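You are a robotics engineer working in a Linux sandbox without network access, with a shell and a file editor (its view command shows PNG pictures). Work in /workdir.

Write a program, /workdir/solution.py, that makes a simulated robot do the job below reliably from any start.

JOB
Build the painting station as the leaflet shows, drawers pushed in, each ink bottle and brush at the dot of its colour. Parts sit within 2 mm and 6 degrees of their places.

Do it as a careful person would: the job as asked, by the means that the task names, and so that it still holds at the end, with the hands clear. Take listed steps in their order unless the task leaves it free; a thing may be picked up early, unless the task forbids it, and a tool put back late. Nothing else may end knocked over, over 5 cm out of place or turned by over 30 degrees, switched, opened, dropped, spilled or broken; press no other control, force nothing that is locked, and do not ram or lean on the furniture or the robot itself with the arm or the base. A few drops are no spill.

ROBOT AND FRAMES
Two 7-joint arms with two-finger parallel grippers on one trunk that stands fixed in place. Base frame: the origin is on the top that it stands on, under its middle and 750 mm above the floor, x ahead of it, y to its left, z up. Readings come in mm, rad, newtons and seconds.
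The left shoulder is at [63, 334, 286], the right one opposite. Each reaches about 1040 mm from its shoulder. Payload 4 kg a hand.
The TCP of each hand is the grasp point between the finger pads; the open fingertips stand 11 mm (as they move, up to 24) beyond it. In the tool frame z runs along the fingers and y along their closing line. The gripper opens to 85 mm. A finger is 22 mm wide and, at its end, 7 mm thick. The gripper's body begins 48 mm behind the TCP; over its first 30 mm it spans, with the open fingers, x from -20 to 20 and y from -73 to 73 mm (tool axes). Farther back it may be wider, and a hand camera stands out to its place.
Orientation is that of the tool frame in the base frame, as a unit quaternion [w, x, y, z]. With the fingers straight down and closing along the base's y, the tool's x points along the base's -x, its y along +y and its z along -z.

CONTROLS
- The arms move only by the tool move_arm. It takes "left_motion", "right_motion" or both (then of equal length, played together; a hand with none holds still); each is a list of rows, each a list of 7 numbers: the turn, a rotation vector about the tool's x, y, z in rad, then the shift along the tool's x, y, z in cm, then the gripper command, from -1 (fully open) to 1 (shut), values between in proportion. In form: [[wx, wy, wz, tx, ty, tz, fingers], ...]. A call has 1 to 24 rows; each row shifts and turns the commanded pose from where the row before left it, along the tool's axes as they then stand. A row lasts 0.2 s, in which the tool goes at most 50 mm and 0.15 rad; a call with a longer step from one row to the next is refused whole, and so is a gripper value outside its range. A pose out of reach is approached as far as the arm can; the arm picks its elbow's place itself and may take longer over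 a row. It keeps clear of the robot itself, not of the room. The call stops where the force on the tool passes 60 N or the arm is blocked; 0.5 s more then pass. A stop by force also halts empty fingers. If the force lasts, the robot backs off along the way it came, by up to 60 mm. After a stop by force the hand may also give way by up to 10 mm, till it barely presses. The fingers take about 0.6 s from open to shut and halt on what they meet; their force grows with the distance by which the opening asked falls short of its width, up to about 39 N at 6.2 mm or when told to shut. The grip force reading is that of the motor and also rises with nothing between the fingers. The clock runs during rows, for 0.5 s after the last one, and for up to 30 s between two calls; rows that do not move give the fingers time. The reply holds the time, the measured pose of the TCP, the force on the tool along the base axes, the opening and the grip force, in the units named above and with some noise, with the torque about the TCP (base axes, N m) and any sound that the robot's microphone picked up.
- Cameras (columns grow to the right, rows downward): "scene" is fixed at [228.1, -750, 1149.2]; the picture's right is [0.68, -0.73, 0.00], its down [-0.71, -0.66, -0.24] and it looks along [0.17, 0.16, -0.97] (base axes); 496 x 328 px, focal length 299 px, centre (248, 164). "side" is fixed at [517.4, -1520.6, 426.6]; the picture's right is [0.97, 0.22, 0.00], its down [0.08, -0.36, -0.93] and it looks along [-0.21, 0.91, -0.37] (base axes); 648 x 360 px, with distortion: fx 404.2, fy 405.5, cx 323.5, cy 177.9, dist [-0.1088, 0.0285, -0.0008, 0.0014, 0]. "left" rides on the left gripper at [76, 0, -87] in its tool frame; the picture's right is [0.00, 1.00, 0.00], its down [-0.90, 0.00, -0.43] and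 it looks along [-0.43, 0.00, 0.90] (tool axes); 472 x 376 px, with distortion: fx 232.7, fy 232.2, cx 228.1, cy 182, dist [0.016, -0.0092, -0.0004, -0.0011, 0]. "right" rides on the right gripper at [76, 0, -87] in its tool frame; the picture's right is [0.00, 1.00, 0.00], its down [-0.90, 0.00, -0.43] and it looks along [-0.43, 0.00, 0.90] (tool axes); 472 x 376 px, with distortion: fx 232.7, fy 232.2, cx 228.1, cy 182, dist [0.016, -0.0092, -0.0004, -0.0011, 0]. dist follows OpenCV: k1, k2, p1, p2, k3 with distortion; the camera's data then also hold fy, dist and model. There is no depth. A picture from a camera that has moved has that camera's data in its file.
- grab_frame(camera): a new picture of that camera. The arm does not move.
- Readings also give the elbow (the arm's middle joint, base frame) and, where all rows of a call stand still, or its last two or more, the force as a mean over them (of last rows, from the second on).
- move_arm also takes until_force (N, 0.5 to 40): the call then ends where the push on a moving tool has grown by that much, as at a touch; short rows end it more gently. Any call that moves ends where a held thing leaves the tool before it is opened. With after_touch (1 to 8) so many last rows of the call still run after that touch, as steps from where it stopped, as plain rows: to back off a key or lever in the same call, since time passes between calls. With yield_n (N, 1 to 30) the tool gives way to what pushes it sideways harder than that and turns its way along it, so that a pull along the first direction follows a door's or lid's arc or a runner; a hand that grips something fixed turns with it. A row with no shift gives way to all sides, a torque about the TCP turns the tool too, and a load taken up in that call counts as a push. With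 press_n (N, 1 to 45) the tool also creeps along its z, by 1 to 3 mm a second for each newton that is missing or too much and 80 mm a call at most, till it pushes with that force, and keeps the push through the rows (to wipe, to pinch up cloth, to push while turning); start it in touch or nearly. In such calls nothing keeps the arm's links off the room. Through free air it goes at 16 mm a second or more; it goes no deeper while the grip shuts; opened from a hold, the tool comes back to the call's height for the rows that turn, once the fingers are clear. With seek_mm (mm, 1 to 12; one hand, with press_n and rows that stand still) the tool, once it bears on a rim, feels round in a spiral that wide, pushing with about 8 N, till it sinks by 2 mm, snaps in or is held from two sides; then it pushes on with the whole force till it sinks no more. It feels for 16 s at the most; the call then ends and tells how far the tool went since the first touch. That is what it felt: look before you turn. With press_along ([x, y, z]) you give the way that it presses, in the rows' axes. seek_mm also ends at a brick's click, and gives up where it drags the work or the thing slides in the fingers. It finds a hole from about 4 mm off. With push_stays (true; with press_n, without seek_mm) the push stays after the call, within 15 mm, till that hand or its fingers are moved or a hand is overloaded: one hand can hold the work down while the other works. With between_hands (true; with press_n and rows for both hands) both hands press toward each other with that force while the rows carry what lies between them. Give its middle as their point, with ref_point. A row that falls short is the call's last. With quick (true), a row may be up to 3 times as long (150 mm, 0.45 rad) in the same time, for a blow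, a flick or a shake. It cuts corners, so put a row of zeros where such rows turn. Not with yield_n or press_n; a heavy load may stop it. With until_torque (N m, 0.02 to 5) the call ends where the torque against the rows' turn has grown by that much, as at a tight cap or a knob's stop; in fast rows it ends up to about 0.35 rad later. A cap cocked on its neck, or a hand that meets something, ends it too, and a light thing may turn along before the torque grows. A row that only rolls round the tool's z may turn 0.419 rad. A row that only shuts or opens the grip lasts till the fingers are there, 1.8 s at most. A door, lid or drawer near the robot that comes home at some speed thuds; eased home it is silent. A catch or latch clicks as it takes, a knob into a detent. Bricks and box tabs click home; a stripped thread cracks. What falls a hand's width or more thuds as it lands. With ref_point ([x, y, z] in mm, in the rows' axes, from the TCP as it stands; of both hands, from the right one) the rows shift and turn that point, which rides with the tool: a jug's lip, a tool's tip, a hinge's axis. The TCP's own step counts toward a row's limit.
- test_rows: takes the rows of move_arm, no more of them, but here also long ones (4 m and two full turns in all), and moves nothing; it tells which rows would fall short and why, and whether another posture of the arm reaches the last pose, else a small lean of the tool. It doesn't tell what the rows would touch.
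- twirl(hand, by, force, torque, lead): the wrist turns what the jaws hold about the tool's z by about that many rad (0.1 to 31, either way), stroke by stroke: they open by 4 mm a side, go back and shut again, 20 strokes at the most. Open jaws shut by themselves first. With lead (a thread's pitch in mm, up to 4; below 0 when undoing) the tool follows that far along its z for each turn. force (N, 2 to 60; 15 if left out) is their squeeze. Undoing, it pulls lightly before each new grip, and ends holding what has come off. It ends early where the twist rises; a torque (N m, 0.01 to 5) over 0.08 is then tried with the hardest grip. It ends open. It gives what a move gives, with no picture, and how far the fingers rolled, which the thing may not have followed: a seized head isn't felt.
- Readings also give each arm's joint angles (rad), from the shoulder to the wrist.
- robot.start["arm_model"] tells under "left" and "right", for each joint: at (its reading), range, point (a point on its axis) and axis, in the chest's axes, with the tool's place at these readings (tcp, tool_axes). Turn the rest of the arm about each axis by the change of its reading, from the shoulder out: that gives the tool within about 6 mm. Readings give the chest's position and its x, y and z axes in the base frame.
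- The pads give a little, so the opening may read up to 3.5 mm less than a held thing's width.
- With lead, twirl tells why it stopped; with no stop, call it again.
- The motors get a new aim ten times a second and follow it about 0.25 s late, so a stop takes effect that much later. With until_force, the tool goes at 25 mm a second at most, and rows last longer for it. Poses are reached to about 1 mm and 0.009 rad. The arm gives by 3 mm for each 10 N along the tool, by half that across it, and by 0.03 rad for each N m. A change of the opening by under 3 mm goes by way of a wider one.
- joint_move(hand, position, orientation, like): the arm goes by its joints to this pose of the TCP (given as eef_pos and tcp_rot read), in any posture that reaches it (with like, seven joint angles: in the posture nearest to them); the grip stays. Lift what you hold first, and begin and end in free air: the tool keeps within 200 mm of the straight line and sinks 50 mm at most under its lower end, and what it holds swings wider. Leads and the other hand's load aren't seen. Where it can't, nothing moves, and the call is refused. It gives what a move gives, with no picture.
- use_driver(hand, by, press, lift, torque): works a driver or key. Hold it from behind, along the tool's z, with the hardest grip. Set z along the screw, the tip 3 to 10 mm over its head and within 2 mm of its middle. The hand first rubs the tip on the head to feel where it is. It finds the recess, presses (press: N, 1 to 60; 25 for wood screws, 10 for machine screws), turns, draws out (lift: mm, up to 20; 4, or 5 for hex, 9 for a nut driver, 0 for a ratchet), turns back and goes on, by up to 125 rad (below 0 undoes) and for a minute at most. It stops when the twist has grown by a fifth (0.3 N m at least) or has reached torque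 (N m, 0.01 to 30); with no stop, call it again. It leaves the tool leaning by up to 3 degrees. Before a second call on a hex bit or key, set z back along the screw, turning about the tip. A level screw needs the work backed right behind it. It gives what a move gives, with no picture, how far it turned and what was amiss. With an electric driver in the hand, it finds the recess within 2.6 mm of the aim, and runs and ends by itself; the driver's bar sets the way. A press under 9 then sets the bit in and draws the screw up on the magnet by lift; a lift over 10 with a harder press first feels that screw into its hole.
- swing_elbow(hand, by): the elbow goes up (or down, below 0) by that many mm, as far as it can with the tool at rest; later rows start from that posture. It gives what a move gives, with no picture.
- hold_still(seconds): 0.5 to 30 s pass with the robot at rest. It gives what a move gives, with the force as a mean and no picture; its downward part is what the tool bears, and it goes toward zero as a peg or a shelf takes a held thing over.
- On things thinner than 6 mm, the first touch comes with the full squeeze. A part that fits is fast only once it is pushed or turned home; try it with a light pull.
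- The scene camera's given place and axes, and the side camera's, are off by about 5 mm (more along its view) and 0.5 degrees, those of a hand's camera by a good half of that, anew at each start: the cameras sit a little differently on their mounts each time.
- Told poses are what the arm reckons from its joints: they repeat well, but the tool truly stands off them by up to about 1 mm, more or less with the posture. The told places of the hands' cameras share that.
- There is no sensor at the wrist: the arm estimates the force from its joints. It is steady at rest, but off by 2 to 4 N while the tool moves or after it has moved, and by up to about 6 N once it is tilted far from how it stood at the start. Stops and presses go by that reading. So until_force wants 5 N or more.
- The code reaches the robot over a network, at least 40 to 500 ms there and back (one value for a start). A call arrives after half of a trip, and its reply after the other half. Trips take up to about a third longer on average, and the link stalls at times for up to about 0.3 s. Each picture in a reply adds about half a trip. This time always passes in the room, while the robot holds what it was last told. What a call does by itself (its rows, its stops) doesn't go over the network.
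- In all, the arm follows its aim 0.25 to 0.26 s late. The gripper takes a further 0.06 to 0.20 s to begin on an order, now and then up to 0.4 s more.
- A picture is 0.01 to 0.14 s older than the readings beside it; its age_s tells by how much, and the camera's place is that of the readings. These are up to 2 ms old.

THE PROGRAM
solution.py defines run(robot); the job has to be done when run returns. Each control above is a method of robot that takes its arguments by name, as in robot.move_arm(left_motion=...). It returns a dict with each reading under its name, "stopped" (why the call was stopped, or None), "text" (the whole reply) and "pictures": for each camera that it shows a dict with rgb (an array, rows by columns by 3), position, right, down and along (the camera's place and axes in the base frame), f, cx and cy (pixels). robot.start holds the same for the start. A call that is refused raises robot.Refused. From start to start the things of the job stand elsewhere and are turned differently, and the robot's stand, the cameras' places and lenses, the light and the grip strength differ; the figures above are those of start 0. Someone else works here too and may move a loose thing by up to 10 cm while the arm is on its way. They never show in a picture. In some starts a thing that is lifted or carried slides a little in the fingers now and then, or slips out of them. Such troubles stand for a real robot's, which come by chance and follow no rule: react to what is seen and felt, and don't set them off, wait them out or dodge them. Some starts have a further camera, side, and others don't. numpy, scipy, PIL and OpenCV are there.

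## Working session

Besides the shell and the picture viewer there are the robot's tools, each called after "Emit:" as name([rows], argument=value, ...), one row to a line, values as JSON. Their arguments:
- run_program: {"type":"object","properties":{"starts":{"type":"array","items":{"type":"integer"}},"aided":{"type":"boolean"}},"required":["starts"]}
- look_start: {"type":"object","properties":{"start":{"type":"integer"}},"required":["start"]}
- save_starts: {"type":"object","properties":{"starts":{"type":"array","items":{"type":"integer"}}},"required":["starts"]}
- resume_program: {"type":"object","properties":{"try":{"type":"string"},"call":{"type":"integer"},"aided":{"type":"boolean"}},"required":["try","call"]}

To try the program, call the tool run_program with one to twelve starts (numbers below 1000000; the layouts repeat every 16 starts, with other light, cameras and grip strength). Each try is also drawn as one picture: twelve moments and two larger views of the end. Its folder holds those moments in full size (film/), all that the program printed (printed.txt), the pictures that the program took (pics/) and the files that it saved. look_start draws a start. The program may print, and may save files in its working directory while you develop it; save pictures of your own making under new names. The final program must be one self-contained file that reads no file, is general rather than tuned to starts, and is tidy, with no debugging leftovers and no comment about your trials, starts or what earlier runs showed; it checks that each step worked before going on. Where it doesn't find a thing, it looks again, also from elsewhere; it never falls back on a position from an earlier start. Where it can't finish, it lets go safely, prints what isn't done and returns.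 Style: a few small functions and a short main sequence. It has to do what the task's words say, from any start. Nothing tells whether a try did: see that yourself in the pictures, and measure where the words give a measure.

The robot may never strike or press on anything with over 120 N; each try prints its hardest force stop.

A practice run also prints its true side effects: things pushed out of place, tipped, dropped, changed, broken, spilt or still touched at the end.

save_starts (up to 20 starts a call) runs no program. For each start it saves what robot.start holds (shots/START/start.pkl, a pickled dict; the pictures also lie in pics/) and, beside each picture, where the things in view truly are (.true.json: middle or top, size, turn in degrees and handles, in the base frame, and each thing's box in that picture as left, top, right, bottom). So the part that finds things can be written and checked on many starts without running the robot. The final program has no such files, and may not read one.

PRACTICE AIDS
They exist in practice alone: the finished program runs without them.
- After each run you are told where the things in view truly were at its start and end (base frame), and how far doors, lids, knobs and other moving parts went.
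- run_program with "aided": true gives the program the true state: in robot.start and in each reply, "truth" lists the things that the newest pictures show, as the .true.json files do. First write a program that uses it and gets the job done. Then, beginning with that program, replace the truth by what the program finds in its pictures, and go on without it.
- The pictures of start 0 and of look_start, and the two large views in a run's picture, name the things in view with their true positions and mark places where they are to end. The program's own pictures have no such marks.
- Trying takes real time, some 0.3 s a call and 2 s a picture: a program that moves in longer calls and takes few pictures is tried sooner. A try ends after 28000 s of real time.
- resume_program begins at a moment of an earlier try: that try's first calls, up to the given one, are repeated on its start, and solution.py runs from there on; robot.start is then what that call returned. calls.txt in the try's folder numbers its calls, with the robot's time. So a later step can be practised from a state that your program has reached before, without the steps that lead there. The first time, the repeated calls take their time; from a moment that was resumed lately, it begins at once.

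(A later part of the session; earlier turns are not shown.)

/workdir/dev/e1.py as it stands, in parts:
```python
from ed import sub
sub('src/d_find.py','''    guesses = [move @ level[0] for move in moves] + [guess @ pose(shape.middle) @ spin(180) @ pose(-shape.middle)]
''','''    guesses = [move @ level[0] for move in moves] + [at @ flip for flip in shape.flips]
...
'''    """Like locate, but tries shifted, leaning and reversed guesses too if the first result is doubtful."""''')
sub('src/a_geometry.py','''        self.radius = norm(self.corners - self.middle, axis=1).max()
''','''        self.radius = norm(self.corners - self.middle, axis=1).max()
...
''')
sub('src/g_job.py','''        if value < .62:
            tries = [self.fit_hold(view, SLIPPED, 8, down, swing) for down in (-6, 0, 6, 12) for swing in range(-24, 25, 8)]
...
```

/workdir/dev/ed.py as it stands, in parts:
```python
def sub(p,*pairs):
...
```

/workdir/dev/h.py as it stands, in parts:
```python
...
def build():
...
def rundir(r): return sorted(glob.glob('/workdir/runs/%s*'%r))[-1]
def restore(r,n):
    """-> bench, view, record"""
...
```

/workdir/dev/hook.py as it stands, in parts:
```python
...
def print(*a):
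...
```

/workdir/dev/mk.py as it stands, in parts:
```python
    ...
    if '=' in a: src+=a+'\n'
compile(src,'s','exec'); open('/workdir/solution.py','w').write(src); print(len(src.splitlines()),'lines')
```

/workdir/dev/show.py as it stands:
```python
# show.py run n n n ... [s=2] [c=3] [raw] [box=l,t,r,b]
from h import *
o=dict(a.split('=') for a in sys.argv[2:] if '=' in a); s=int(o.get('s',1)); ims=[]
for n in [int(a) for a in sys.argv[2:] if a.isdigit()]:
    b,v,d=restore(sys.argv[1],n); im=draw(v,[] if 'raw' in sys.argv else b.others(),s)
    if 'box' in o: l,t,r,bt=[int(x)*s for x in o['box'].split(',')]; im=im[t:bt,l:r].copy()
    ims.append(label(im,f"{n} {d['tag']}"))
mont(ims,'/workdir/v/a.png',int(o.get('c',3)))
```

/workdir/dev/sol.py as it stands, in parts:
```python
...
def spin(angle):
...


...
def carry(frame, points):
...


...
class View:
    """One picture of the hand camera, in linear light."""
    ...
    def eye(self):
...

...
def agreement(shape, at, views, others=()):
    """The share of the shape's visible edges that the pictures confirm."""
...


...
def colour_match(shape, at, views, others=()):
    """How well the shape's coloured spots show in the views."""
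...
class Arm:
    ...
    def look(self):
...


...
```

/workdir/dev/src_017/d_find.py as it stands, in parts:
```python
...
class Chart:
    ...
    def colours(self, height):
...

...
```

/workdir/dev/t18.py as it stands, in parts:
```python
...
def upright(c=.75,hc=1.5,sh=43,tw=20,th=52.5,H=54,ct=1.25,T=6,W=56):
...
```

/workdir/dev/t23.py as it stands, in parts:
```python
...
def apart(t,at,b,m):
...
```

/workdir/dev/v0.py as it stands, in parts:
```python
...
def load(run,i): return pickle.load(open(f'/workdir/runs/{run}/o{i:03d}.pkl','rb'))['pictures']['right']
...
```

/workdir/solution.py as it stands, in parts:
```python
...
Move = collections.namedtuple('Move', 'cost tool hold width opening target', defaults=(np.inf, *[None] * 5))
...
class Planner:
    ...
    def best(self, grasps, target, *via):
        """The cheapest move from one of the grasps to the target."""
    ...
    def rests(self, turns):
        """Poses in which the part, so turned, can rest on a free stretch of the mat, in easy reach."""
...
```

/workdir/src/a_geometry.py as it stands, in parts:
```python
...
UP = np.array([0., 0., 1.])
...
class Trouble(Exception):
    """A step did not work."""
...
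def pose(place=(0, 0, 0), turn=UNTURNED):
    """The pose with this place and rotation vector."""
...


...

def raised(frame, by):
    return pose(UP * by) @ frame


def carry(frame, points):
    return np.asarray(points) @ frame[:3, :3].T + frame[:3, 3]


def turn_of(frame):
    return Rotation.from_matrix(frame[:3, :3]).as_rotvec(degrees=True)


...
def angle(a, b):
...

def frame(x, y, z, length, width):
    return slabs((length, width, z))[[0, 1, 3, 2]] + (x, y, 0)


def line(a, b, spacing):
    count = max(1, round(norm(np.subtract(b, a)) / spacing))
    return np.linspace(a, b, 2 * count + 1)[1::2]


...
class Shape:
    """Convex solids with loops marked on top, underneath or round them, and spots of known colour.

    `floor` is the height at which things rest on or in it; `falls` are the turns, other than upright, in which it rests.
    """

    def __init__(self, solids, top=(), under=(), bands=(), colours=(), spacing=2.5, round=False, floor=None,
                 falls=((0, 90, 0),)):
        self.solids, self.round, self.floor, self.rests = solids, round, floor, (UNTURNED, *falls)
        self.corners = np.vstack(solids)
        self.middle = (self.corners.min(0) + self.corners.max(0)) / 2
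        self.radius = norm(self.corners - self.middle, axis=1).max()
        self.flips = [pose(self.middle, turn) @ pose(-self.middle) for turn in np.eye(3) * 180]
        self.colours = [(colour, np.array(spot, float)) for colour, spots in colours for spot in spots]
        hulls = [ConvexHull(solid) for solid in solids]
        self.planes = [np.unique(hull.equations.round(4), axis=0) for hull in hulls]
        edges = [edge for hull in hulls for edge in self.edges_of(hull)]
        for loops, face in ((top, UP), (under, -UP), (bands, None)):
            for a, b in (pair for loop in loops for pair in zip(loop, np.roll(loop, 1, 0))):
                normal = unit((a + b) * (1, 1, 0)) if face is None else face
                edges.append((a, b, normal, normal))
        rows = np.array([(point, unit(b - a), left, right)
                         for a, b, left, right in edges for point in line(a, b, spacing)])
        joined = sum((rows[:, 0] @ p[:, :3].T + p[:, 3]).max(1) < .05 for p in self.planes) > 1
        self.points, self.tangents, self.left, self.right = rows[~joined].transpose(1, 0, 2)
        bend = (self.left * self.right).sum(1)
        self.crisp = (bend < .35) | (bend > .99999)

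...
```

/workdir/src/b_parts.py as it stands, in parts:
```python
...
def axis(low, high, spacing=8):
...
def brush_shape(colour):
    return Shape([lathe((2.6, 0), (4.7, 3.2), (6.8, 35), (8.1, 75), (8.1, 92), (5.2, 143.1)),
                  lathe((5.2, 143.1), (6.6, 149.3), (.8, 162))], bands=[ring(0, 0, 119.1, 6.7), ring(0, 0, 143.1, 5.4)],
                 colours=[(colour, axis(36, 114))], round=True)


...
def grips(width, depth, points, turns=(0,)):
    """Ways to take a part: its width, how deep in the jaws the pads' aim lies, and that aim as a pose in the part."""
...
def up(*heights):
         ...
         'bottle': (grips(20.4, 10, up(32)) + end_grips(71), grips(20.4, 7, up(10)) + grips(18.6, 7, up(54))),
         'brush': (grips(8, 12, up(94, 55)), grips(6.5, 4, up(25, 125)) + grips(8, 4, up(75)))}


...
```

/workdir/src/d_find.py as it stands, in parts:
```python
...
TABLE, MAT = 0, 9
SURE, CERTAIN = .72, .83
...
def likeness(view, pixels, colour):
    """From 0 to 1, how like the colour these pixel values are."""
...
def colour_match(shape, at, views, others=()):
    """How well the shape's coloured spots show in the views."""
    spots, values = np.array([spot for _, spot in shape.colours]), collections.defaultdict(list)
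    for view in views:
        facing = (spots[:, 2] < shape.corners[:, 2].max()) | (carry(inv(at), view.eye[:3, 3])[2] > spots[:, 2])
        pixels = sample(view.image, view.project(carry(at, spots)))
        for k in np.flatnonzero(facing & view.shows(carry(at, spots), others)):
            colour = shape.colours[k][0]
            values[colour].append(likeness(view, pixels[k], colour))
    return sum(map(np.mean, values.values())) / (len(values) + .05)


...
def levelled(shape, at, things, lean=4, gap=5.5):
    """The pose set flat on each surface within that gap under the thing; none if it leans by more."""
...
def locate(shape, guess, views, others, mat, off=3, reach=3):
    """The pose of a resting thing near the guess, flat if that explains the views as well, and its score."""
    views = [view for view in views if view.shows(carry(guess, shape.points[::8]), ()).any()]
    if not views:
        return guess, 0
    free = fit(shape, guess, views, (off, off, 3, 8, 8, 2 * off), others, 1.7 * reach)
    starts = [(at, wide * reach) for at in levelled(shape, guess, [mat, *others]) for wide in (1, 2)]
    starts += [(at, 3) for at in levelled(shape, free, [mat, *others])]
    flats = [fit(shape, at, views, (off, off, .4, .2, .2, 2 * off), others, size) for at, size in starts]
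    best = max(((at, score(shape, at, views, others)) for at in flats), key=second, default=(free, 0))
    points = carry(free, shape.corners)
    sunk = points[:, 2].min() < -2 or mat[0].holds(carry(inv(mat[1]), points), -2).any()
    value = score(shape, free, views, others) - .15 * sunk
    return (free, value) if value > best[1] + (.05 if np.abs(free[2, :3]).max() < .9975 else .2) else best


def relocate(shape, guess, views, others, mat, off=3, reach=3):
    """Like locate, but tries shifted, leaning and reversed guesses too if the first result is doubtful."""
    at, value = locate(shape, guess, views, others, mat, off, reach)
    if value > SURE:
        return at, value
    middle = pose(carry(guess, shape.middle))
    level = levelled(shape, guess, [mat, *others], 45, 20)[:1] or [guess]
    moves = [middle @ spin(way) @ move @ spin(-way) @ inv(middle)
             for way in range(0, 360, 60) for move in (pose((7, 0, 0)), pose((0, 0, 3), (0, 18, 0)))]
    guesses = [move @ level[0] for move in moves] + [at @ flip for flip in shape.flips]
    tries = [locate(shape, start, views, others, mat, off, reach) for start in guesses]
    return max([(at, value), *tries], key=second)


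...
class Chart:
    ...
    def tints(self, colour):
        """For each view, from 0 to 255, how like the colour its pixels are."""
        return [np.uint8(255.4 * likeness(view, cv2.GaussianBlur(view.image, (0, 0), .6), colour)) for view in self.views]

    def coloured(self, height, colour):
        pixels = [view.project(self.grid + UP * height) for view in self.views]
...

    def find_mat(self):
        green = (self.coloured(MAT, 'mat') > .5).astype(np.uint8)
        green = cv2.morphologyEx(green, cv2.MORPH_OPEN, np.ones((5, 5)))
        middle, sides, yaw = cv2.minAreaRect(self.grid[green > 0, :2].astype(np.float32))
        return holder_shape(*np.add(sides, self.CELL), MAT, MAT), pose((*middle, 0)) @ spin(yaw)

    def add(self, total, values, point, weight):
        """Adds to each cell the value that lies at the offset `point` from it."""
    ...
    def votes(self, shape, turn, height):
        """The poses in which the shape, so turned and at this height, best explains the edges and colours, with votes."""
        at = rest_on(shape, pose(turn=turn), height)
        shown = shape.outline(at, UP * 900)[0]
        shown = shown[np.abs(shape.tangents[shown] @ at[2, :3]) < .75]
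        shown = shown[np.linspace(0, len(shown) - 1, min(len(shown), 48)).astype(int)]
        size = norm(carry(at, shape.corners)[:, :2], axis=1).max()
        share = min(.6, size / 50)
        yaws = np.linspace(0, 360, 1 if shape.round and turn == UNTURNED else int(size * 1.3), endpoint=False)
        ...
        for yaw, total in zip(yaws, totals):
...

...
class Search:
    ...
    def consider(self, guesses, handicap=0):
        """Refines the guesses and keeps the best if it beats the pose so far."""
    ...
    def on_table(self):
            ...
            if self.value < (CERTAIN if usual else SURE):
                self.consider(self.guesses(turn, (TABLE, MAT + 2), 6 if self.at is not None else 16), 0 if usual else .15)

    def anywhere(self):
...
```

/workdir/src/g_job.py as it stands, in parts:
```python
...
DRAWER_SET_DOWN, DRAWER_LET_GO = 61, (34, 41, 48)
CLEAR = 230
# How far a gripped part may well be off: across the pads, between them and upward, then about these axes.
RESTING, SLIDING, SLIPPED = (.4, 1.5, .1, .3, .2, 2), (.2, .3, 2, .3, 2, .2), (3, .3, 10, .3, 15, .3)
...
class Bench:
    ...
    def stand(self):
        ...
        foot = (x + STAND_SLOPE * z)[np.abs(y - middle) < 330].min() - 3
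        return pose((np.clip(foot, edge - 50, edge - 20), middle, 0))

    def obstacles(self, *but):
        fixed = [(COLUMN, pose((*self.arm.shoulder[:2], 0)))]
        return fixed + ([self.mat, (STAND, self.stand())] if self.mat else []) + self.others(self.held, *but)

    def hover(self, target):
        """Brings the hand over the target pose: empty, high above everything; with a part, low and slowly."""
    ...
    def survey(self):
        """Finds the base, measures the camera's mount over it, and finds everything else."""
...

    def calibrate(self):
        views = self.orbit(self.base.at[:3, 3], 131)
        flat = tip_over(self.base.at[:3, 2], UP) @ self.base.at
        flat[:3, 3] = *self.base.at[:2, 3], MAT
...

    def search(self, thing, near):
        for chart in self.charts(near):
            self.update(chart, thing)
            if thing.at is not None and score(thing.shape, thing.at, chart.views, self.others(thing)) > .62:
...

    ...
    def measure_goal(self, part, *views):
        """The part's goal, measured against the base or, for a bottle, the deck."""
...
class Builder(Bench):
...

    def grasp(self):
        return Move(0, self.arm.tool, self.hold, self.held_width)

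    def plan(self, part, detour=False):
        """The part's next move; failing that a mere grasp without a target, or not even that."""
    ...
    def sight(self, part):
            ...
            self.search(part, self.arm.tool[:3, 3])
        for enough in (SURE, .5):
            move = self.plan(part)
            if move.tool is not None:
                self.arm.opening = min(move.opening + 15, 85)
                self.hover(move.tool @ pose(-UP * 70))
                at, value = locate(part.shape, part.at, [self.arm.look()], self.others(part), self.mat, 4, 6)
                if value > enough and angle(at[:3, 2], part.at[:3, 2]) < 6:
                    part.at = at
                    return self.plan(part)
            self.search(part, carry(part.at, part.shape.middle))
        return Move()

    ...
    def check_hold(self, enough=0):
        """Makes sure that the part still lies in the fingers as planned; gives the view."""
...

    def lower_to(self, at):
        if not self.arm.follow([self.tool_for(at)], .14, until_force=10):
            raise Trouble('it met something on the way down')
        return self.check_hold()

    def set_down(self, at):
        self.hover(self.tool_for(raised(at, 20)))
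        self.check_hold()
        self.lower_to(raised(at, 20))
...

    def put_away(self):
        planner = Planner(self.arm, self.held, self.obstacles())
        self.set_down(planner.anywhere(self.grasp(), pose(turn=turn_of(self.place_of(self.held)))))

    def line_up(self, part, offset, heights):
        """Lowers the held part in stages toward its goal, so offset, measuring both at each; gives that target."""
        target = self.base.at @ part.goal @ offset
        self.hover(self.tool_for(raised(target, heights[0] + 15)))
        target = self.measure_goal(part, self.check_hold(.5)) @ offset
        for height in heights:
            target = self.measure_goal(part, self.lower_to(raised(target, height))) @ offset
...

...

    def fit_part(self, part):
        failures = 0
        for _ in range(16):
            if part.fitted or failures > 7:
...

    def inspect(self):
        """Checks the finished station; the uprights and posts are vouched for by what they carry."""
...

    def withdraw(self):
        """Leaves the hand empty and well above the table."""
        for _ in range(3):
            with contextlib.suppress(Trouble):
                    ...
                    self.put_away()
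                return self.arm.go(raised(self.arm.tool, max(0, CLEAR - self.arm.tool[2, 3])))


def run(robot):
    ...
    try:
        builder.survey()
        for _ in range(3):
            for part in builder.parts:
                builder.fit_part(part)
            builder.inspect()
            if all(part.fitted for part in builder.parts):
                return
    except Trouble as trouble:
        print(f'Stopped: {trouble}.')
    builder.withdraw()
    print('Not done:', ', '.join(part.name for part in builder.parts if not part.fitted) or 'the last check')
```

```bash
cd /workdir; cat > /tmp/e2.py <<'E'
from ed import sub
sub('src/a_geometry.py',
"""        self.colours = [(colour, np.array(spot, float)) for colour, spots in colours for spot in spots]
""",
"""        self.colours = [(colour, np.array(spot, float)) for colour, spots in colours for spot in spots]
        self.patches = [k for k, (_, spots) in enumerate(colours) for _ in spots]
""")
sub('src/b_parts.py',
"colours=[(colour, axis(36, 114))], round=True)", "colours=[(colour, axis(36, 114)), (colour, axis(6, 30))], round=True)",
"""         'brush': (grips(8, 12, up(94, 55)), grips(6.5, 4, up(25, 125)) + grips(8, 4, up(75)))}""",
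"""         'brush': (grips(8, 12, up(94, 55)),
                   grips(8, 4, up(75)) + grips(7, 4, up(25, 40, 110, 125)) + grips(5.5, 4, up(8, 138)))}""")
sub('src/d_find.py',
'''"""How well the shape's coloured spots show in the views."""''',
'''"""How well the shape's coloured patches show in the views; on a round thing each has to, which tells its ends apart."""''',
"""            colour = shape.colours[k][0]
            values[colour].append(likeness(view, pixels[k], colour))
    return sum(map(np.mean, values.values())) / (len(values) + .05)
""",
"""            values[shape.patches[k]].append(likeness(view, pixels[k], shape.colours[k][0]))
    matches = sorted(map(np.mean, values.values()))[:1 if shape.round else None]
    return sum(matches) / (len(matches) + .05)
""")
sub('src/g_job.py',
"np.clip(foot, edge - 50, edge - 20)", "np.clip(foot, edge - 85, edge - 20)",
"""        for enough in (SURE, .5):
            move = self.plan(part)
            if move.tool is not None:
                self.arm.opening = min(move.opening + 15, 85)
                self.hover(move.tool @ pose(-UP * 70))
                at, value = locate(part.shape, part.at, [self.arm.look()], self.others(part), self.mat, 4, 6)
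                if value > enough and angle(at[:3, 2], part.at[:3, 2]) < 6:
                    part.at = at
                    return self.plan(part)
""",
"""        for just_found in (False, True):
            move = self.plan(part)
            if move.tool is not None:
                self.arm.opening = min(move.opening + 15, 85)
                self.hover(move.tool @ pose(-UP * 70))
                views, others = [self.arm.look()], self.others(part)
                at, value = locate(part.shape, part.at, views, others, self.mat, 4, 6)
                if value > (.5 if just_found else SURE) and angle(at[:3, 2], part.at[:3, 2]) < 6:
                    part.at = at
                    return self.plan(part)
                if just_found and agreement(part.shape, part.at, views, others) > .55:
                    return move
""")
E
PYTHONPATH=dev python /tmp/e2.py; cat dev/t42.py dev/t19.py; head -5 runs/023_start86/calls.txt | cut -c1-250; grep -n "seek" runs/023_start8*/calls.txt | cut -c1-200
```

```text
# t42.py run:n:part ... : trace an orbit search
from h import *
L,RL=sol.locate,sol.relocate
for a in sys.argv[1:]:
    if ':' not in a: continue
    r,n,k=a.split(':'); n=int(n); b,_,d=restore(r,n); p=b.parts[int(k)]
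    recs=[pickle.load(open(f'{rundir(r)}/v{i:03d}.pkl','rb')) for i in range(n,n+4)]
    views=[View(b.arm.camera,x['picture'],x['state']['width']) for x in recs]; p.at=None
    c=np.mean([carry(v.tool,[0,0,(v.tool[2,3]-9)/-v.tool[2,2]]) for v in views],0)
    def tr(f,name):
        def g(shape,guess,*A,**K):
            at,v=f(shape,guess,*A,**K)
            if shape is p.shape and sys._getframe(1).f_code.co_name=='refined' and 'trace' in sys.argv: print('  ',name,carry(guess,shape.middle).round(),guess[2,:3].round(1),'->',carry(at,shape.middle).round(),at[2,:3].round(2),round(v,2),'seen',[round(float(w.shows(carry(at,shape.points[::4]),A[1]).mean()),1) for w in views])
            return at,v
        return g
    sol.locate,sol.relocate=tr(L,'loc'),tr(RL,'RELOC'); t0=time.time()
    b.update(Chart(views,(c[0]-170,c[0]+170),(c[1]-170,c[1]+170)),p)
    T=[t for x in recs for t in x['truth'] or () if all(w in t['name'] for w in p.name.split())]
    if p.at is None: print(a,'NONE'); continue
    m=carry(p.at,p.shape.middle); t=min(T,key=lambda t:norm(m-t['centre']),default=None)
    print(a,p.name,m.round(),p.at[2,:3].round(2),'score %.2f'%score(p.shape,p.at,views,b.others(p)),t and ('err %.1f'%norm(m-t['centre']),t['tilt']),'%.0fs'%(time.time()-t0),flush=True)
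# t19.py runs... : redo the survey's finding offline and compare with the truth
from h import *
for run in sys.argv[1:]:
    b,v,d=restore(run,12); views=[]; truth={}
    for n in range(8):
        r=pickle.load(open(f'{rundir(run)}/v{n:03d}.pkl','rb')); views.append(View(b.arm.camera,r['picture'],r['state']['width']))
        for t in r['truth'] or []: truth[t['name'],tuple(t['centre'])]=t
    for t in b.things[1:]: t.at=None
    t0=time.time(); b.update(Chart(views,*WORK_AREA)); out=[]
    for p in b.parts:
        if p.at is None: out.append(p.name+' MISSING'); continue
        c=carry(p.at,p.shape.middle); t=min(truth.values(),key=lambda t:norm(c-t['centre']),default=None); sc=score(p.shape,p.at,views,b.others(p))
        e=norm(c-t['centre']) if t else 0
        if sc<.72 or (e>2.5 and p.name!="blue brush") or (t and t["tilt"]>3): out.append('%s s%.2f e%.1f tilt %.0f/%s'%(p.name,sc,e,angle(p.at[:3,2],UP),t and t['tilt']))
    print(run,'%.0fs'%(time.time()-t0),*out,sep=' | ')
1 2.2 s move_arm
2 3.6 s move_arm
3 9.2 s move_arm
4 10.3 s move_arm
5 10.5 s grab_frame
```

```bash
cd /workdir/dev; export OMP_NUM_THREADS=1 OPENBLAS_NUM_THREADS=1; (python t42.py 022_start76:208:14 022_start76:213:14 022_start76:254:14 022_start76:321:15 022_start75:182:15 022_start71:224:14 2>&1; grep -l "DROP: .* brush" ../runs/0{19,20,21}*/log.txt | while read f; do grep -H -A4 "DROP: .* brush" $f | cut -c1-130; done ) & python t19.py 022_start71 022_start72 022_start73 022_start74 022_start75 022_start76 022_start77 022_start79 021_start64 021_start65 021_start66 021_start67 021_start68 021_start69 021_start70 021_start78; wait
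```

```text
022_start76:208:14 red brush [ 155. -290.   25.] [-0.95 -0.05 -0.3 ] score 0.81 ('err 3.5', 109) 28s
022_start76:213:14 red brush [ 173. -293.   32.] [-0.93  0.15 -0.32] score 0.72 ('err 16.3', 109) 35s
022_start76:254:14 red brush [ 419. -398.   12.] [-1.    0.06 -0.  ] score 0.80 ('err 1.3', 90) 26s
022_start76:321:15 blue brush [ 171. -446.   10.] [-0.99  0.11 -0.11] score 0.78 None 28s
022_start75:182:15 blue brush [ 136. -350.   12.] [-1.   -0.   -0.01] score 0.72 None 48s
022_start71:224:14 red brush [ 172. -434.   14.] [-0.99  0.11 -0.13] score 0.72 ('err 1.9', 90) 45s
../runs/020_start53/log.txt:[138 686s c407]    DROP: red brush f 0.63 [ 269. -461.  213.]
../runs/020_start53/log.txt-[138 686s c407] red brush: dropped
../runs/020_start53/log.txt-[138 688s c409]    search: red brush
../runs/020_start53/log.txt-[142 703s c417]    found: [ 263. -485.   28.] [ 0.1 -1.  -0. ] err 1
../runs/020_start53/log.txt-[142 703s c417]    search: red brush
--
../runs/020_start53/log.txt:[200 922s c555]    DROP: blue brush f 0.92 [ 255. -502.  233.]
../runs/020_start53/log.txt-[200 922s c555] blue brush: dropped
../runs/020_start53/log.txt-[200 925s c557]    search: blue brush
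../runs/020_start53/log.txt-[204 940s c565]    found: [ 249. -503.   98.] [0. 0. 1.] err ?
../runs/020_start53/log.txt-[205 948s c567]    plan blue brush [ 241.4 -510.5   18.5] score 0.83 cost 2.7 tilt 26/30
../runs/021_start65/log.txt:[139 758s c385]    DROP: blue brush f 0.15 [ 190. -370.  171.]
../runs/021_start65/log.txt-[139 758s c385] blue brush: dropped
../runs/021_start65/log.txt-[139 765s c389]       hold_still [-19.  16.   4. 110.  17.  79.  32.]
../runs/021_start65/log.txt-[140 765s c390]    hold [ 1.93 -0.23 -1.89] [-0.   1.6  0. ] agree 0.27
../runs/021_start65/log.txt-[140 765s c390]    slid: [ 7.5  0.5 -8.6] [ -0.2 -61.9   0.4] agree 0.74
../runs/021_start67/log.txt:[128 869s c367]    DROP: red brush f 0.78 [ 314. -488.  214.]
../runs/021_start67/log.txt-[128 869s c367] red brush: dropped
../runs/021_start67/log.txt-[128 873s c369]    search: red brush
../runs/021_start67/log.txt-[135 944s c386]       joint_move [ 10.  -3.  -3. 116.   0.  72. -13.]
../runs/021_start67/log.txt-[136 948s c389]       hold_still [ 10.  13.   4. 104.  -1.  63.  -6.]
Still running in the background as job /tmp/bash_jobs.1000/9d90efbcdb29 (pid 22719).
```

```bash
tail -17 /tmp/bash_jobs.1000/9d90efbcdb29/stdout | cut -c1-260; cd /workdir; cat > /tmp/e3.py <<'E'
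from ed import sub
sub('src/d_find.py',
'''def relocate(shape, guess, views, others, mat, off=3, reach=3):
    """Like locate, but tries shifted, leaning and reversed guesses too if the first result is doubtful."""
    at, value = locate(shape, guess, views, others, mat, off, reach)
    if value > SURE:
        return at, value
    middle = pose(carry(guess, shape.middle))
    level = levelled(shape, guess, [mat, *others], 45, 20)[:1] or [guess]
    moves = [middle @ spin(way) @ move @ spin(-way) @ inv(middle)
             for way in range(0, 360, 60) for move in (pose((7, 0, 0)), pose((0, 0, 3), (0, 18, 0)))]
    guesses = [move @ level[0] for move in moves] + [at @ flip for flip in shape.flips]
    tries = [locate(shape, start, views, others, mat, off, reach) for start in guesses]
    return max([(at, value), *tries], key=second)
''',
'''def relocate(shape, guess, views, others, mat):
    """Like locate; in doubt it also tries the thing shifted, leaning and reversed, and a lying rod moved lengthwise."""
    def improved(found, guesses):
        return max([found, *(locate(shape, start, views, others, mat) for start in guesses)], key=second)

    at, value = locate(shape, guess, views, others, mat)
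    if value <= SURE:
        middle = pose(carry(guess, shape.middle))
        level = levelled(shape, guess, [mat, *others], 45, 20)[:1] or [guess]
        moves = [middle @ spin(way) @ move @ spin(-way) @ inv(middle)
                 for way in range(0, 360, 60) for move in (pose((7, 0, 0)), pose((0, 0, 3), (0, 18, 0)))]
        at, value = improved((at, value), [move @ level[0] for move in moves] + [at @ flip for flip in shape.flips])
    shifts = (-18, -12, -6, 6, 12, 18) if shape.round and abs(at[2, 2]) < .7 else ()
    return improved((at, value), [at @ pose(UP * shift) for shift in shifts])
''')
E
PYTHONPATH=dev python /tmp/e3.py; cd dev;  export OMP_NUM_THREADS=1 OPENBLAS_NUM_THREADS=1; python t42.py 022_start76:208:14 022_start76:213:14 022_start76:254:14 022_start76:243:14 & sleep 2; python t42.py 022_start76:321:15 022_start75:182:15 022_start71:224:14 020_start53:138:14; wait
```

```text
../runs/021_start67/log.txt-[136 948s c389]       hold_still [ 10.  13.   4. 104.  -1.  63.  -6.]
022_start71 | 22s
022_start72 | 105s | deck s0.72 e0.6 tilt 0/0 | yellow bottle s0.72 e0.5 tilt 0/0
022_start73 | 102s | drawer s0.71 e2.4 tilt 11/10 | water pot s0.79 e1.8 tilt 24/23
022_start74 | 49s | rail s0.89 e0.5 tilt 9/9
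022_start75 | 40s | drawer s0.82 e1.0 tilt 10/10 | purple bottle s0.81 e1.7 tilt 90/90
022_start76 | 24s
022_start77 | 35s
022_start79 | 33s
021_start64 | 28s | purple bottle s0.85 e0.8 tilt 90/90
021_start65 | 29s
021_start66 | 30s | rail s0.91 e1.6 tilt 9/8
021_start67 | 25s
021_start68 | 58s | rail s0.91 e2.4 tilt 8/8 | yellow bottle s0.72 e0.6 tilt 0/0
021_start69 | 42s | drawer s0.83 e2.3 tilt 9/9
021_start70 | 44s
021_start78 | 55s | rail s0.88 e2.7 tilt 0/0 | purple bottle s0.74 e0.7 tilt 90/90 | red brush s0.91 e2.7 tilt 0/0
022_start76:208:14 red brush [ 158. -291.   26.] [-0.94 -0.09 -0.32] score 0.92 ('err 0.7', 109) 15s
022_start76:321:15 blue brush [ 171. -446.   10.] [-0.99  0.11 -0.11] score 0.78 None 24s
022_start76:213:14 red brush [ 158. -291.   26.] [-0.94 -0.01 -0.33] score 0.91 ('err 1.0', 109) 19s
022_start76:254:14 red brush [ 419. -398.   12.] [-1.   -0.08 -0.  ] score 0.80 ('err 1.3', 90) 25s
022_start75:182:15 blue brush [ 136. -350.   12.] [-1.   -0.06 -0.01] score 0.72 None 45s
022_start76:243:14 red brush [ 158. -291.   26.] [-0.94  0.03 -0.33] score 0.90 ('err 0.7', 109) 20s
022_start71:224:14 red brush [ 172. -434.   14.] [-0.99  0.11 -0.13] score 0.72 ('err 1.9', 90) 49s
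020_start53:138:14 red brush [ 263. -485.   28.] [-1.   -0.01 -0.  ] score 0.79 ('err 0.9', 90) 37s
```

```bash
cd /workdir; grep -c Traceback runs/02[0-2]*/log.txt | grep -v ":0"; awk '/DROP: drawer/{f=1} f' runs/022_start74/log.txt | grep -v " goal \| hold " | cut -c1-140 | head -90
```

```text
[48 325s c149]    DROP: drawer f 0.79 [ 304. -593.  135.]
[48 325s c149] drawer: dropped
[48 328s c151]    search: drawer
[48 338s c154]       joint_move [-48.  14.  -1. 111.   0.  55. 136.]
[51 353s c162]       joint_move [ -45.   14.    3.  111.   -1.   55. -134.]
[52 353s c163]    found: [ 312. -691.   40.] [-0.  0. -1.] err 1
[53 387s c165]    plan drawer [ 318.7 -693.6   54.3] score 0.83 cost 24.4 tilt 45/45
[54 404s c169]    relay
[54 433s c174]       joint_move [-59.  42.  -1. 107. -53.  59. 142.]
[55 433s c175]    slid: [-2.4  0.4  0.8] [-0.  -2.   0.2] agree 0.88
[56 463s c184]       joint_move [  -2.   51.    2.   74.   31.   88. -142.]
[57 463s c185]    search: drawer
[59 478s c192]       joint_move [-29.  24.   0.  95.   0.  60.  45.]
[61 481s c195]    found: [ 454. -547.   34.] [-0.7 -0.7  0. ] err 1
[61 481s c195]    plan drawer [ 459.  -530.7   34.4] score 0.60 cost 14.0 tilt 45/45
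[62 514s c197]    plan drawer [ 458.7 -531.5   34.2] score 0.66 cost 14.0 tilt 45/45
[63 523s c201]    relay
[65 539s c206]    slid: [-0.8  0.  -0.1] [-0.1 -1.6  0. ] agree 0.88
[66 550s c211]    search: drawer
[66 558s c214]       joint_move [ -28.   24.    1.   96.    0.   60. -135.]
[68 569s c220]       joint_move [-29.  25.  -0.  95.   0.  61.  45.]
[70 573s c223]    found: [ 455. -546.   23.] [-0. -0. -1.] err 1
[70 573s c223]    plan drawer [ 450.2 -540.4   38.4] score 0.61 cost 24.4 tilt 45/45
[71 593s c225]    plan drawer [ 449.5 -540.6   38. ] score 0.89 cost 24.2 tilt 45/45
[72 610s c229]    relay
[73 631s c232]    slid: [-1.3  0.2  0.1] [-0.2 -1.8  0.3] agree 0.88
[74 661s c241]       joint_move [  -2.   52.    1.   74.   31.   88. -142.]
[75 661s c242]    search: drawer
[77 675s c249]       joint_move [-29.  25.   0.  95.  -0.  60.  45.]
[79 678s c252]    found: [ 454. -546.   34.] [-0.7 -0.7  0. ] err 1
[79 678s c252]    plan drawer [ 459.7 -530.6   34. ] score 0.62 cost 14.0 tilt 45/45
[80 712s c254]    plan drawer [ 459.7 -531.5   34.1] score 0.60 cost 14.0 tilt 45/45
[81 721s c258]    relay
[82 739s c260]    slid: [ 8.5 -0.4 -9. ] [-0.3 -2.4 -0. ] agree 0.84
[84 756s c267]    search: drawer
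[87 774s c276]       joint_move [ -29.   24.    0.   95.    0.   60. -135.]
[88 774s c277]    found: [ 455. -545.   34.] [ 0. -1.  0.] err 0
[88 774s c277]    plan drawer [ 447.8 -530.4   34.1] score 0.67 cost 13.8 tilt 45/45
[88 792s c281]       joint_move [-52.  59.  -2.  63. -25.  95. 147.]
[89 792s c282]    plan drawer [ 448.4 -530.7   34.3] score 0.72 cost 13.0 tilt 45/45
[90 802s c286]    relay
[92 830s c297]       joint_move [-29.  31.   1.  98.  -0.  51. -16.]
[93 830s c298]    search: drawer
[97 846s c306]    found: [ 456. -546.   24.] [-0. -0. -1.] err 1
[97 846s c306]    plan drawer [ 450.9 -541.    38.6] score 0.64 cost 24.4 tilt 45/45
[98 867s c308]    plan drawer [ 449.6 -541.3   38. ] score 0.90 cost 24.2 tilt 45/45
[99 883s c312]    relay
[101 932s c324]       joint_move [  -2.   52.    1.   74.   31.   88. -142.]
[102 932s c325]    search: drawer
[104 946s c332]       joint_move [-29.  25.  -0.  95.  -0.  61.  45.]
[106 950s c335]    found: [ 452. -547.   34.] [-0.7 -0.7  0. ] err 0
[106 950s c335]    plan drawer [ 457.8 -531.5   33.9] score 0.60 cost 16.8 tilt 0/0
[107 983s c337]    plan drawer [ 457.8 -531.8   33.8] score 0.81 cost 16.7 tilt 0/0
[108 1002s c341]    relay
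[111 1038s c350]    search: drawer
[114 1056s c359]       joint_move [ -29.   25.    0.   95.    0.   61. -135.]
[115 1056s c360]    found: [ 453. -547.   34.] [-0. -1.  0.] err 0
[115 1056s c360]    plan drawer [ 446.1 -532.    34.4] score 0.64 cost 13.8 tilt 45/45
[115 1099s c364]       joint_move [-52.  59.  -2.  63. -25.  95. 147.]
[116 1099s c365]    plan drawer [ 446.5 -532.4   34.3] score 0.77 cost 13.0 tilt 45/45
[117 1109s c369]    relay
[119 1123s c374]    slid: [ 5.2 -1.6 -4.9] [-0.5 -0.5 -0.1] agree 0.87
[119 1138s c380]       joint_move [-29.  31.   1.  98.  -1.  51. -14.]
[120 1138s c381]    search: drawer
[124 1153s c389]    found: [ 451. -553.   24.] [ 0.  0. -1.] err 1
[124 1153s c389]    plan drawer [ 445.6 -547.9   38.6] score 0.63 cost 24.4 tilt 45/45
[125 1187s c391]    plan drawer [ 444.8 -548.2   38. ] score 0.89 cost 24.2 tilt 45/45
[126 1204s c395]    relay
[126 1231s c400]       joint_move [  -5.   51.    3.   83.   32.   79. -144.]
[129 1268s c408]    search: drawer
[131 1281s c415]       joint_move [-29.  25.  -0.  95.   0.  61.  45.]
[133 1285s c418]    found: [ 455. -548.   34.] [-0.7 -0.7 -0. ] err 0
[133 1285s c418]    plan drawer [ 471.2 -542.8   34.1] score 0.70 cost 13.9 tilt 45/45
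[134 1318s c420]    plan drawer [ 471.3 -543.    34. ] score 0.69 cost 13.9 tilt 45/45
[135 1328s c424]    relay
[138 1361s c433]    search: drawer
[141 1379s c442]       joint_move [ -30.   24.   -0.   95.   -0.   60. -134.]
[142 1379s c443]    found: [ 453. -548.   35.] [ 0. -1. -0.] err 1
[142 1379s c443]    plan drawer [ 460.4 -533.2   34.8] score 0.71 cost 14.0 tilt 45/45
[142 1423s c447]       joint_move [-52.  60.  -2.  60. -24.  97. 147.]
[143 1423s c448]    plan drawer [ 460.4 -533.2   34.2] score 0.69 cost 12.9 tilt 45/45
[144 1433s c452]    relay
[145 1448s c454]    slid: [ 8.3  0.5 -8.9] [-0.2 -2.5 -0. ] agree 0.79
[146 1451s c456]    slid: [ 6.2 -0.  -5.9] [ 0.1 -0.1 -0.3] agree 0.81
[147 1465s c461]    search: drawer
[149 1479s c468]       joint_move [-29.  25.   1.  95.  -1.  61. -44.]
[151 1482s c471]    found: [ 453. -547.   34.] [ 0. -1. -0.] err 1
[151 1482s c471]    plan drawer [ 459.6 -531.8   34.3] score 0.58 cost 13.9 tilt 45/45
[151 1525s c475]       joint_move [-52.  60.  -2.  60. -24.  97. 147.]
[152 1525s c476]    plan drawer [ 459.8 -531.8   34.2] score 0.70 cost 12.9 tilt 45/45
```

```bash
cd /workdir/dev; cat > t53.py <<'E'
from h import *
r='022_start74'
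for n in (57,75,84,102,111,129,138):
    b,_,d=restore(r,n); p=[x for x in b.parts[4:6] if not x.fitted][0]; O=b.others(p)
    recs=[pickle.load(open(f'{rundir(r)}/v{i:03d}.pkl','rb')) for i in range(n,n+4)]
    views=[View(b.arm.camera,x['picture'],x['state']['width']) for x in recs]
    print(n,'hint',carry(p.at,p.shape.middle).round(),p.at[:3,2].round(1),p.at[:3,1].round(1),[ (np.round(t['centre']),t['tilt'],t['yaw']) for t in recs[0]['truth'] if 'drawer' in t['name'] and t['tilt']>10])
    for f in [np.eye(4)]+p.shape.flips:
        at,val=locate(p.shape,p.at@f,views,O,b.mat); print('    ',carry(at,p.shape.middle).round(),at[:3,2].round(1),at[:3,1].round(1),'%.2f agree %.2f colour %.2f'%(val,agreement(p.shape,at,views,O),colour_match(p.shape,at,views,O)))
E
python t53.py; python show.py 022_start74 56 57 58 59 60 61 s=2 c=3 box=120,40,360,280
```

```text
57 hint [ 452. -548.   33.] [ 0.7  0.7 -0. ] [-0.7  0.7 -0. ] [(array([ 453., -547.,   34.]), 90, 16.0)]
     [ 454. -547.   34.] [0.7 0.7 0. ] [-0.7  0.7  0. ] 0.62 agree 0.83 colour 0.40
     [ 452. -545.   34.] [-0.7 -0.7  0. ] [ 0.7 -0.7  0. ] 0.13 agree 0.46 colour 0.03
     [ 454. -547.   34.] [-0.7 -0.7  0. ] [-0.7  0.7  0. ] 0.68 agree 0.80 colour 0.48
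     [ 453. -546.   34.] [0.7 0.7 0. ] [ 0.7 -0.7 -0. ] 0.15 agree 0.46 colour 0.07
75 hint [ 454. -547.   32.] [ 0.7  0.7 -0. ] [-0.7  0.7 -0. ] [(array([ 454., -547.,   34.]), 90, 16.0)]
     [ 454. -546.   34.] [0.7 0.7 0. ] [-0.7  0.7 -0. ] 0.60 agree 0.85 colour 0.37
     [ 453. -546.   34.] [-0.7 -0.7  0. ] [ 0.7 -0.7 -0. ] 0.16 agree 0.48 colour 0.07
     [ 454. -546.   34.] [-0.7 -0.7  0. ] [-0.7  0.7  0. ] 0.69 agree 0.83 colour 0.47
     [ 452. -544.   34.] [0.7 0.7 0. ] [ 0.7 -0.7  0. ] 0.18 agree 0.49 colour 0.10
84 hint [ 453. -548.   47.] [ 0. -1.  0.] [-1. -0.  0.] [(array([ 455., -545.,   34.]), 90, 37.0)]
     [ 455. -545.   34.] [ 0. -1.  0.] [-1. -0. -0.] 0.81 agree 0.81 colour 0.68
     [ 451. -545.   34.] [-0.  1.  0.] [1. 0. 0.] 0.21 agree 0.56 colour 0.10
     [ 455. -546.   34.] [-0.  1. -0.] [-1. -0. -0.] 0.85 agree 0.85 colour 0.62
     [ 451. -545.   34.] [ 0. -1. -0.] [1. 0. 0.] 0.24 agree 0.53 colour 0.17
102 hint [ 452. -548.   32.] [ 0.7  0.7 -0. ] [-0.7  0.7  0. ] [(array([ 452., -547.,   34.]), 90, 15.0)]
     [ 452. -547.   34.] [0.7 0.7 0. ] [-0.7  0.7  0. ] 0.61 agree 0.84 colour 0.38
     [ 451. -546.   34.] [-0.7 -0.7  0. ] [ 0.7 -0.7  0. ] 0.14 agree 0.46 colour 0.05
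     [ 452. -547.   34.] [-0.7 -0.7  0. ] [-0.7  0.7  0. ] 0.68 agree 0.82 colour 0.47
     [ 450. -545.   34.] [0.7 0.7 0. ] [ 0.7 -0.7  0. ] 0.13 agree 0.46 colour 0.03
111 hint [ 453. -549.   33.] [ 0. -1.  0.] [-1. -0.  0.] [(array([ 453., -547.,   34.]), 90, 37.0)]
     [ 453. -547.   34.] [-0. -1.  0.] [-1.  0. -0.] 0.76 agree 0.76 colour 0.70
     [ 450. -547.   35.] [-0.  1. -0.] [1. 0. 0.] 0.20 agree 0.51 colour 0.11
     [ 453. -547.   34.] [ 0.  1. -0.] [-1.  0. -0.] 0.65 agree 0.80 colour 0.44
     [ 450. -547.   35.] [-0. -1. -0.] [ 1. -0.  0.] 0.21 agree 0.48 colour 0.15
129 hint [ 454. -548.   32.] [-0.7 -0.7  0. ] [ 0.7 -0.7  0. ] [(array([ 455., -548.,   34.]), 90, -69.0)]
     [ 455. -548.   34.] [-0.7 -0.7 -0. ] [ 0.7 -0.7 -0. ] 0.68 agree 0.84 colour 0.45
     [ 456. -549.   34.] [0.7 0.7 0. ] [-0.7  0.7 -0. ] 0.15 agree 0.48 colour 0.05
     [ 455. -548.   34.] [0.7 0.7 0. ] [ 0.7 -0.7 -0. ] 0.63 agree 0.80 colour 0.43
     [ 457. -550.   34.] [-0.7 -0.7 -0. ] [-0.7  0.7  0. ] 0.18 agree 0.48 colour 0.11
138 hint [ 453. -549.   32.] [ 0. -1. -0.] [ 1.  0. -0.] [(array([ 453., -548.,   34.]), 90, -49.0)]
     [ 453. -548.   35.] [ 0. -1. -0.] [ 1.  0. -0.] 0.82 agree 0.82 colour 0.70
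     [ 459. -549.   35.] [-0.  1. -0.] [-1. -0. -0.] 0.21 agree 0.52 colour 0.12
     [ 454. -549.   35.] [-0.  1.  0.] [ 1.  0. -0.] 0.60 agree 0.76 colour 0.43
     [ 458. -548.   35.] [ 0. -1. -0.] [-1. -0. -0.] 0.21 agree 0.53 colour 0.12
```

View /workdir/v/a.png

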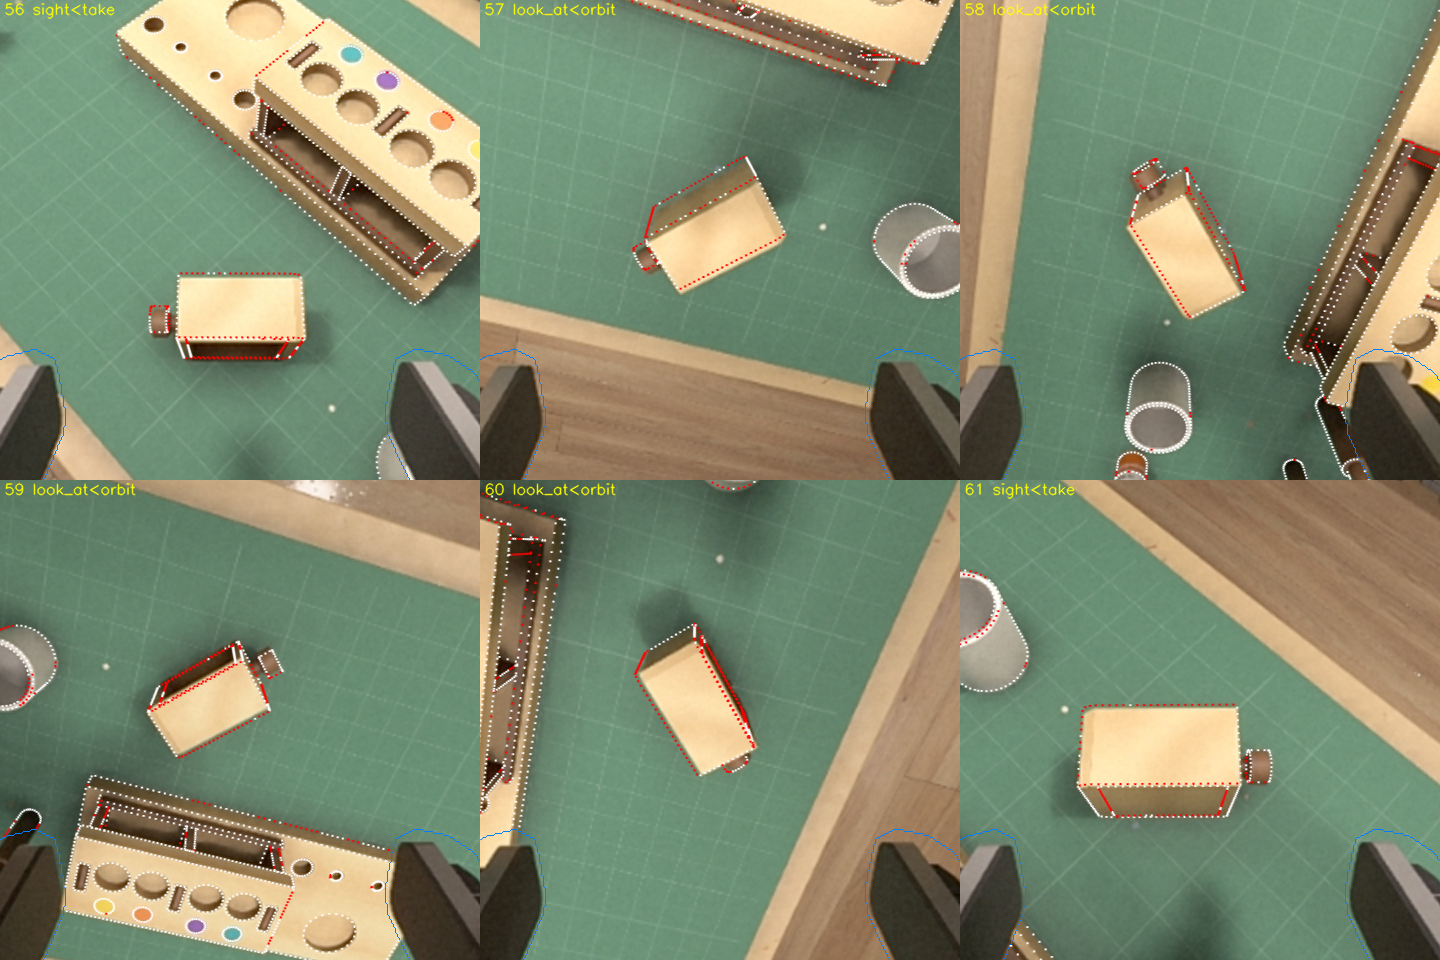

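```bash
cd /workdir; cat > /tmp/e4.py <<'E'
from ed import sub
import re
sub('src/g_job.py',
'''    def withdraw(self):
        """Leaves the hand empty and well above the table."""
''','''    def build(self):
        """Fits the parts in the leaflet's order, and again any that the check at the end finds amiss."""
        for _ in range(3):
            for part in self.parts:
                self.fit_part(part)
            self.inspect()
            if all(part.fitted for part in self.parts):
                return
        raise Trouble('the station did not pass its check')

    def withdraw(self):
        """Leaves the hand empty and well above the table."""
''',
"max(0, CLEAR - self.arm.tool[2, 3])))\n", "max(0, HIGH - self.arm.tool[2, 3])))\n",
"CLEAR = 230\n", "CLEAR, HIGH = 230, 310\n",
'''        builder.survey()
        for _ in range(3):
            for part in builder.parts:
                builder.fit_part(part)
            builder.inspect()
            if all(part.fitted for part in builder.parts):
                return
    except Trouble as trouble:
        print(f'Stopped: {trouble}.')
    builder.withdraw()
    print('Not done:', ', '.join(part.name for part in builder.parts if not part.fitted) or 'the last check')
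''','''        builder.survey()
        builder.build()
    except Trouble as trouble:
        missing = ', '.join(part.name for part in builder.parts if not part.fitted)
        print(f'Stopped: {trouble}. Not done: {missing or "the check at the end"}.')
    finally:
        builder.withdraw()
''',
'''    def calibrate(self):
''','''    def calibrate(self):
        """Measures the camera's mount and the base together; tells whether all views then agree."""
''',
'''    def search(self, thing, near):
''','''    def search(self, thing, near):
        """Looks for a thing, first round a place and then all over the table."""
''',
'''    def grasp(self):
        return Move(0''','''    def grasp(self):
        """The grasp that the hand has now."""
        return Move(0''',
'''    def lower_to(self, at):
''','''    def lower_to(self, at):
        """Lowers the held part gently through free air; gives the view from there."""
''',
'''    def set_down(self, at):
''','''    def set_down(self, at):
        """Sets the held part down at this pose, by touch."""
''',
'''    def put_away(self):
''','''    def put_away(self):
        """Sets the held part down on a free stretch of the mat."""
''',
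'''    def fit_part(self, part):
''','''    def fit_part(self, part):
        """Moves the part on until it is seen at its goal, starting over where a step fails."""
''',
'''    def obstacles(self, *but):
''','''    def obstacles(self, *but):
        """All that the hand has to keep clear of, but for these things."""
''',
'''        target = self.measure_goal(part, self.check_hold(.5)) @ offset
''','''        target = self.measure_goal(part, self.check_hold(.5)) @ offset
''',
'''        """Lowers the held part in stages toward its goal, so offset, measuring both at each; gives that target."""''',
'''        """Lowers the held part in stages toward its goal, so offset, measuring both at each; gives that target."""''')
sub('src/a_geometry.py',
"def frame(x, y, z, length, width):", "def oblong(x, y, z, length, width):",
"def raised(frame, by):\n    return pose(UP * by) @ frame", "def raised(at, by):\n    return pose(UP * by) @ at",
"def carry(frame, points):\n    return np.asarray(points) @ frame[:3, :3].T + frame[:3, 3]",
'def carry(at, points):\n    """Where points that are given in a pose\'s own axes lie."""\n    return np.asarray(points) @ at[:3, :3].T + at[:3, 3]',
"def turn_of(frame):\n    return Rotation.from_matrix(frame[:3, :3])", "def turn_of(at):\n    return Rotation.from_matrix(at[:3, :3])",
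"""    `floor` is the height at which things rest on or in it; `falls` are the turns, other than upright, in which it rests.
""","""    `floor` is the height at which things rest on or in it; `falls` are the turns in which it rests when not upright.
""",
"def line(a, b, spacing):\n", 'def line(a, b, spacing):\n    """Points spread along the line from a to b."""\n')
s=open('/workdir/src/b_parts.py').read(); s=re.sub(r'\[frame\(', '[oblong(', s); open('/workdir/src/b_parts.py','w').write(s)
sub('src/d_find.py',
'''"""How well the shape's coloured patches show in the views; on a round thing each has to, which tells its ends apart."""''',
'''"""How well the shape's coloured patches show; on a round thing the worst counts, which tells its ends apart."""''',
'''"""The poses in which the shape, so turned and at this height, best explains the edges and colours, with votes."""''',
'''"""Votes for the poses in which the shape, so turned and at this height, best explains edges and colours."""''',
'''    return (free, value) if value > best[1] + (.05 if np.abs(free[2, :3]).max() < .9975 else .2) else best
''','''    leaning = np.abs(free[2, :3]).max() < .9975
    return (free, value) if value > best[1] + (.05 if leaning else .2) else best
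''',
'''        return [np.uint8(255.4 * likeness(view, cv2.GaussianBlur(view.image, (0, 0), .6), colour)) for view in self.views]
''','''        return [np.uint8(255.4 * likeness(view, cv2.GaussianBlur(view.image, (0, 0), .6), colour))
                for view in self.views]
''',
'''                self.consider(self.guesses(turn, (TABLE, MAT + 2), 6 if self.at is not None else 16), 0 if usual else .15)
''','''                guesses = self.guesses(turn, (TABLE, MAT + 2), 16 if self.at is None else 6)
                self.consider(guesses, 0 if usual else .15)
''',
'''    def find_mat(self):
''','''    def find_mat(self):
        """The shape and the pose of the mat."""
''')
E
PYTHONPATH=dev python /tmp/e4.py; python dev/mk.py final; awk 'length>120 {print FNR": "$0}' solution.py; cat > dev/unused.py <<'E'
import ast,re,collections
s=open('/workdir/solution.py').read(); t=ast.parse(s); words=collections.Counter(re.findall(r'\w+',re.sub(r'""".*?"""|#.*?\n','',s,flags=re.S)))
names=set()
for n in ast.walk(t):
    if isinstance(n,(ast.FunctionDef,ast.ClassDef)): names.add(n.name)
    if isinstance(n,ast.Name) and isinstance(n.ctx,ast.Store): names.add(n.id)
    if isinstance(n,ast.Attribute) and isinstance(n.ctx,ast.Store): names.add(n.attr)
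    if isinstance(n,ast.alias): names.add(n.asname or n.name)
print('once',[n for n in names if words[n]<2])
for f in ast.walk(t):
    if isinstance(f,ast.FunctionDef):
        st={n.id for n in ast.walk(f) if isinstance(n,ast.Name) and isinstance(n.ctx,ast.Store)}|{a.arg for a in f.args.args}
        ld={n.id for n in ast.walk(f) if isinstance(n,ast.Name) and isinstance(n.ctx,ast.Load)}
        if st-ld-{'_','self'}: print(f.name,st-ld)
print(sorted([(f.end_lineno-f.lineno+1,f.name) for f in ast.walk(t) if isinstance(f,ast.FunctionDef)])[-8:])
E
python dev/unused.py
```

```text
1509 lines
546:     return [raised(flat, z - foot) for z in floors(middle[:3, 3], things) if abs(z - foot) < gap and angle(up, UP) < lean]
919: # A move: its cost, the tool's pose at the grasp, the part's pose in the tool, its width, the opening for it, its target.
975:         """The best grasp for each way of holding the part that lies at this pose; the fingers pass it with that play."""
1081:         return [(thing.shape, self.place_of(thing)) for thing in self.things if thing not in but and thing.at is not None]
1219:             best = max([best, *(self.fit_hold(view, SLIPPED, 8, *guess) for guess in itertools.product(*grid))], key=merit)
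once ['run']
[(15, 'survey'), (16, 'grasp'), (16, 'update'), (18, 'advance'), (18, 'sight'), (19, 'track_hold'), (22, '__init__'), (22, 'votes')]
```

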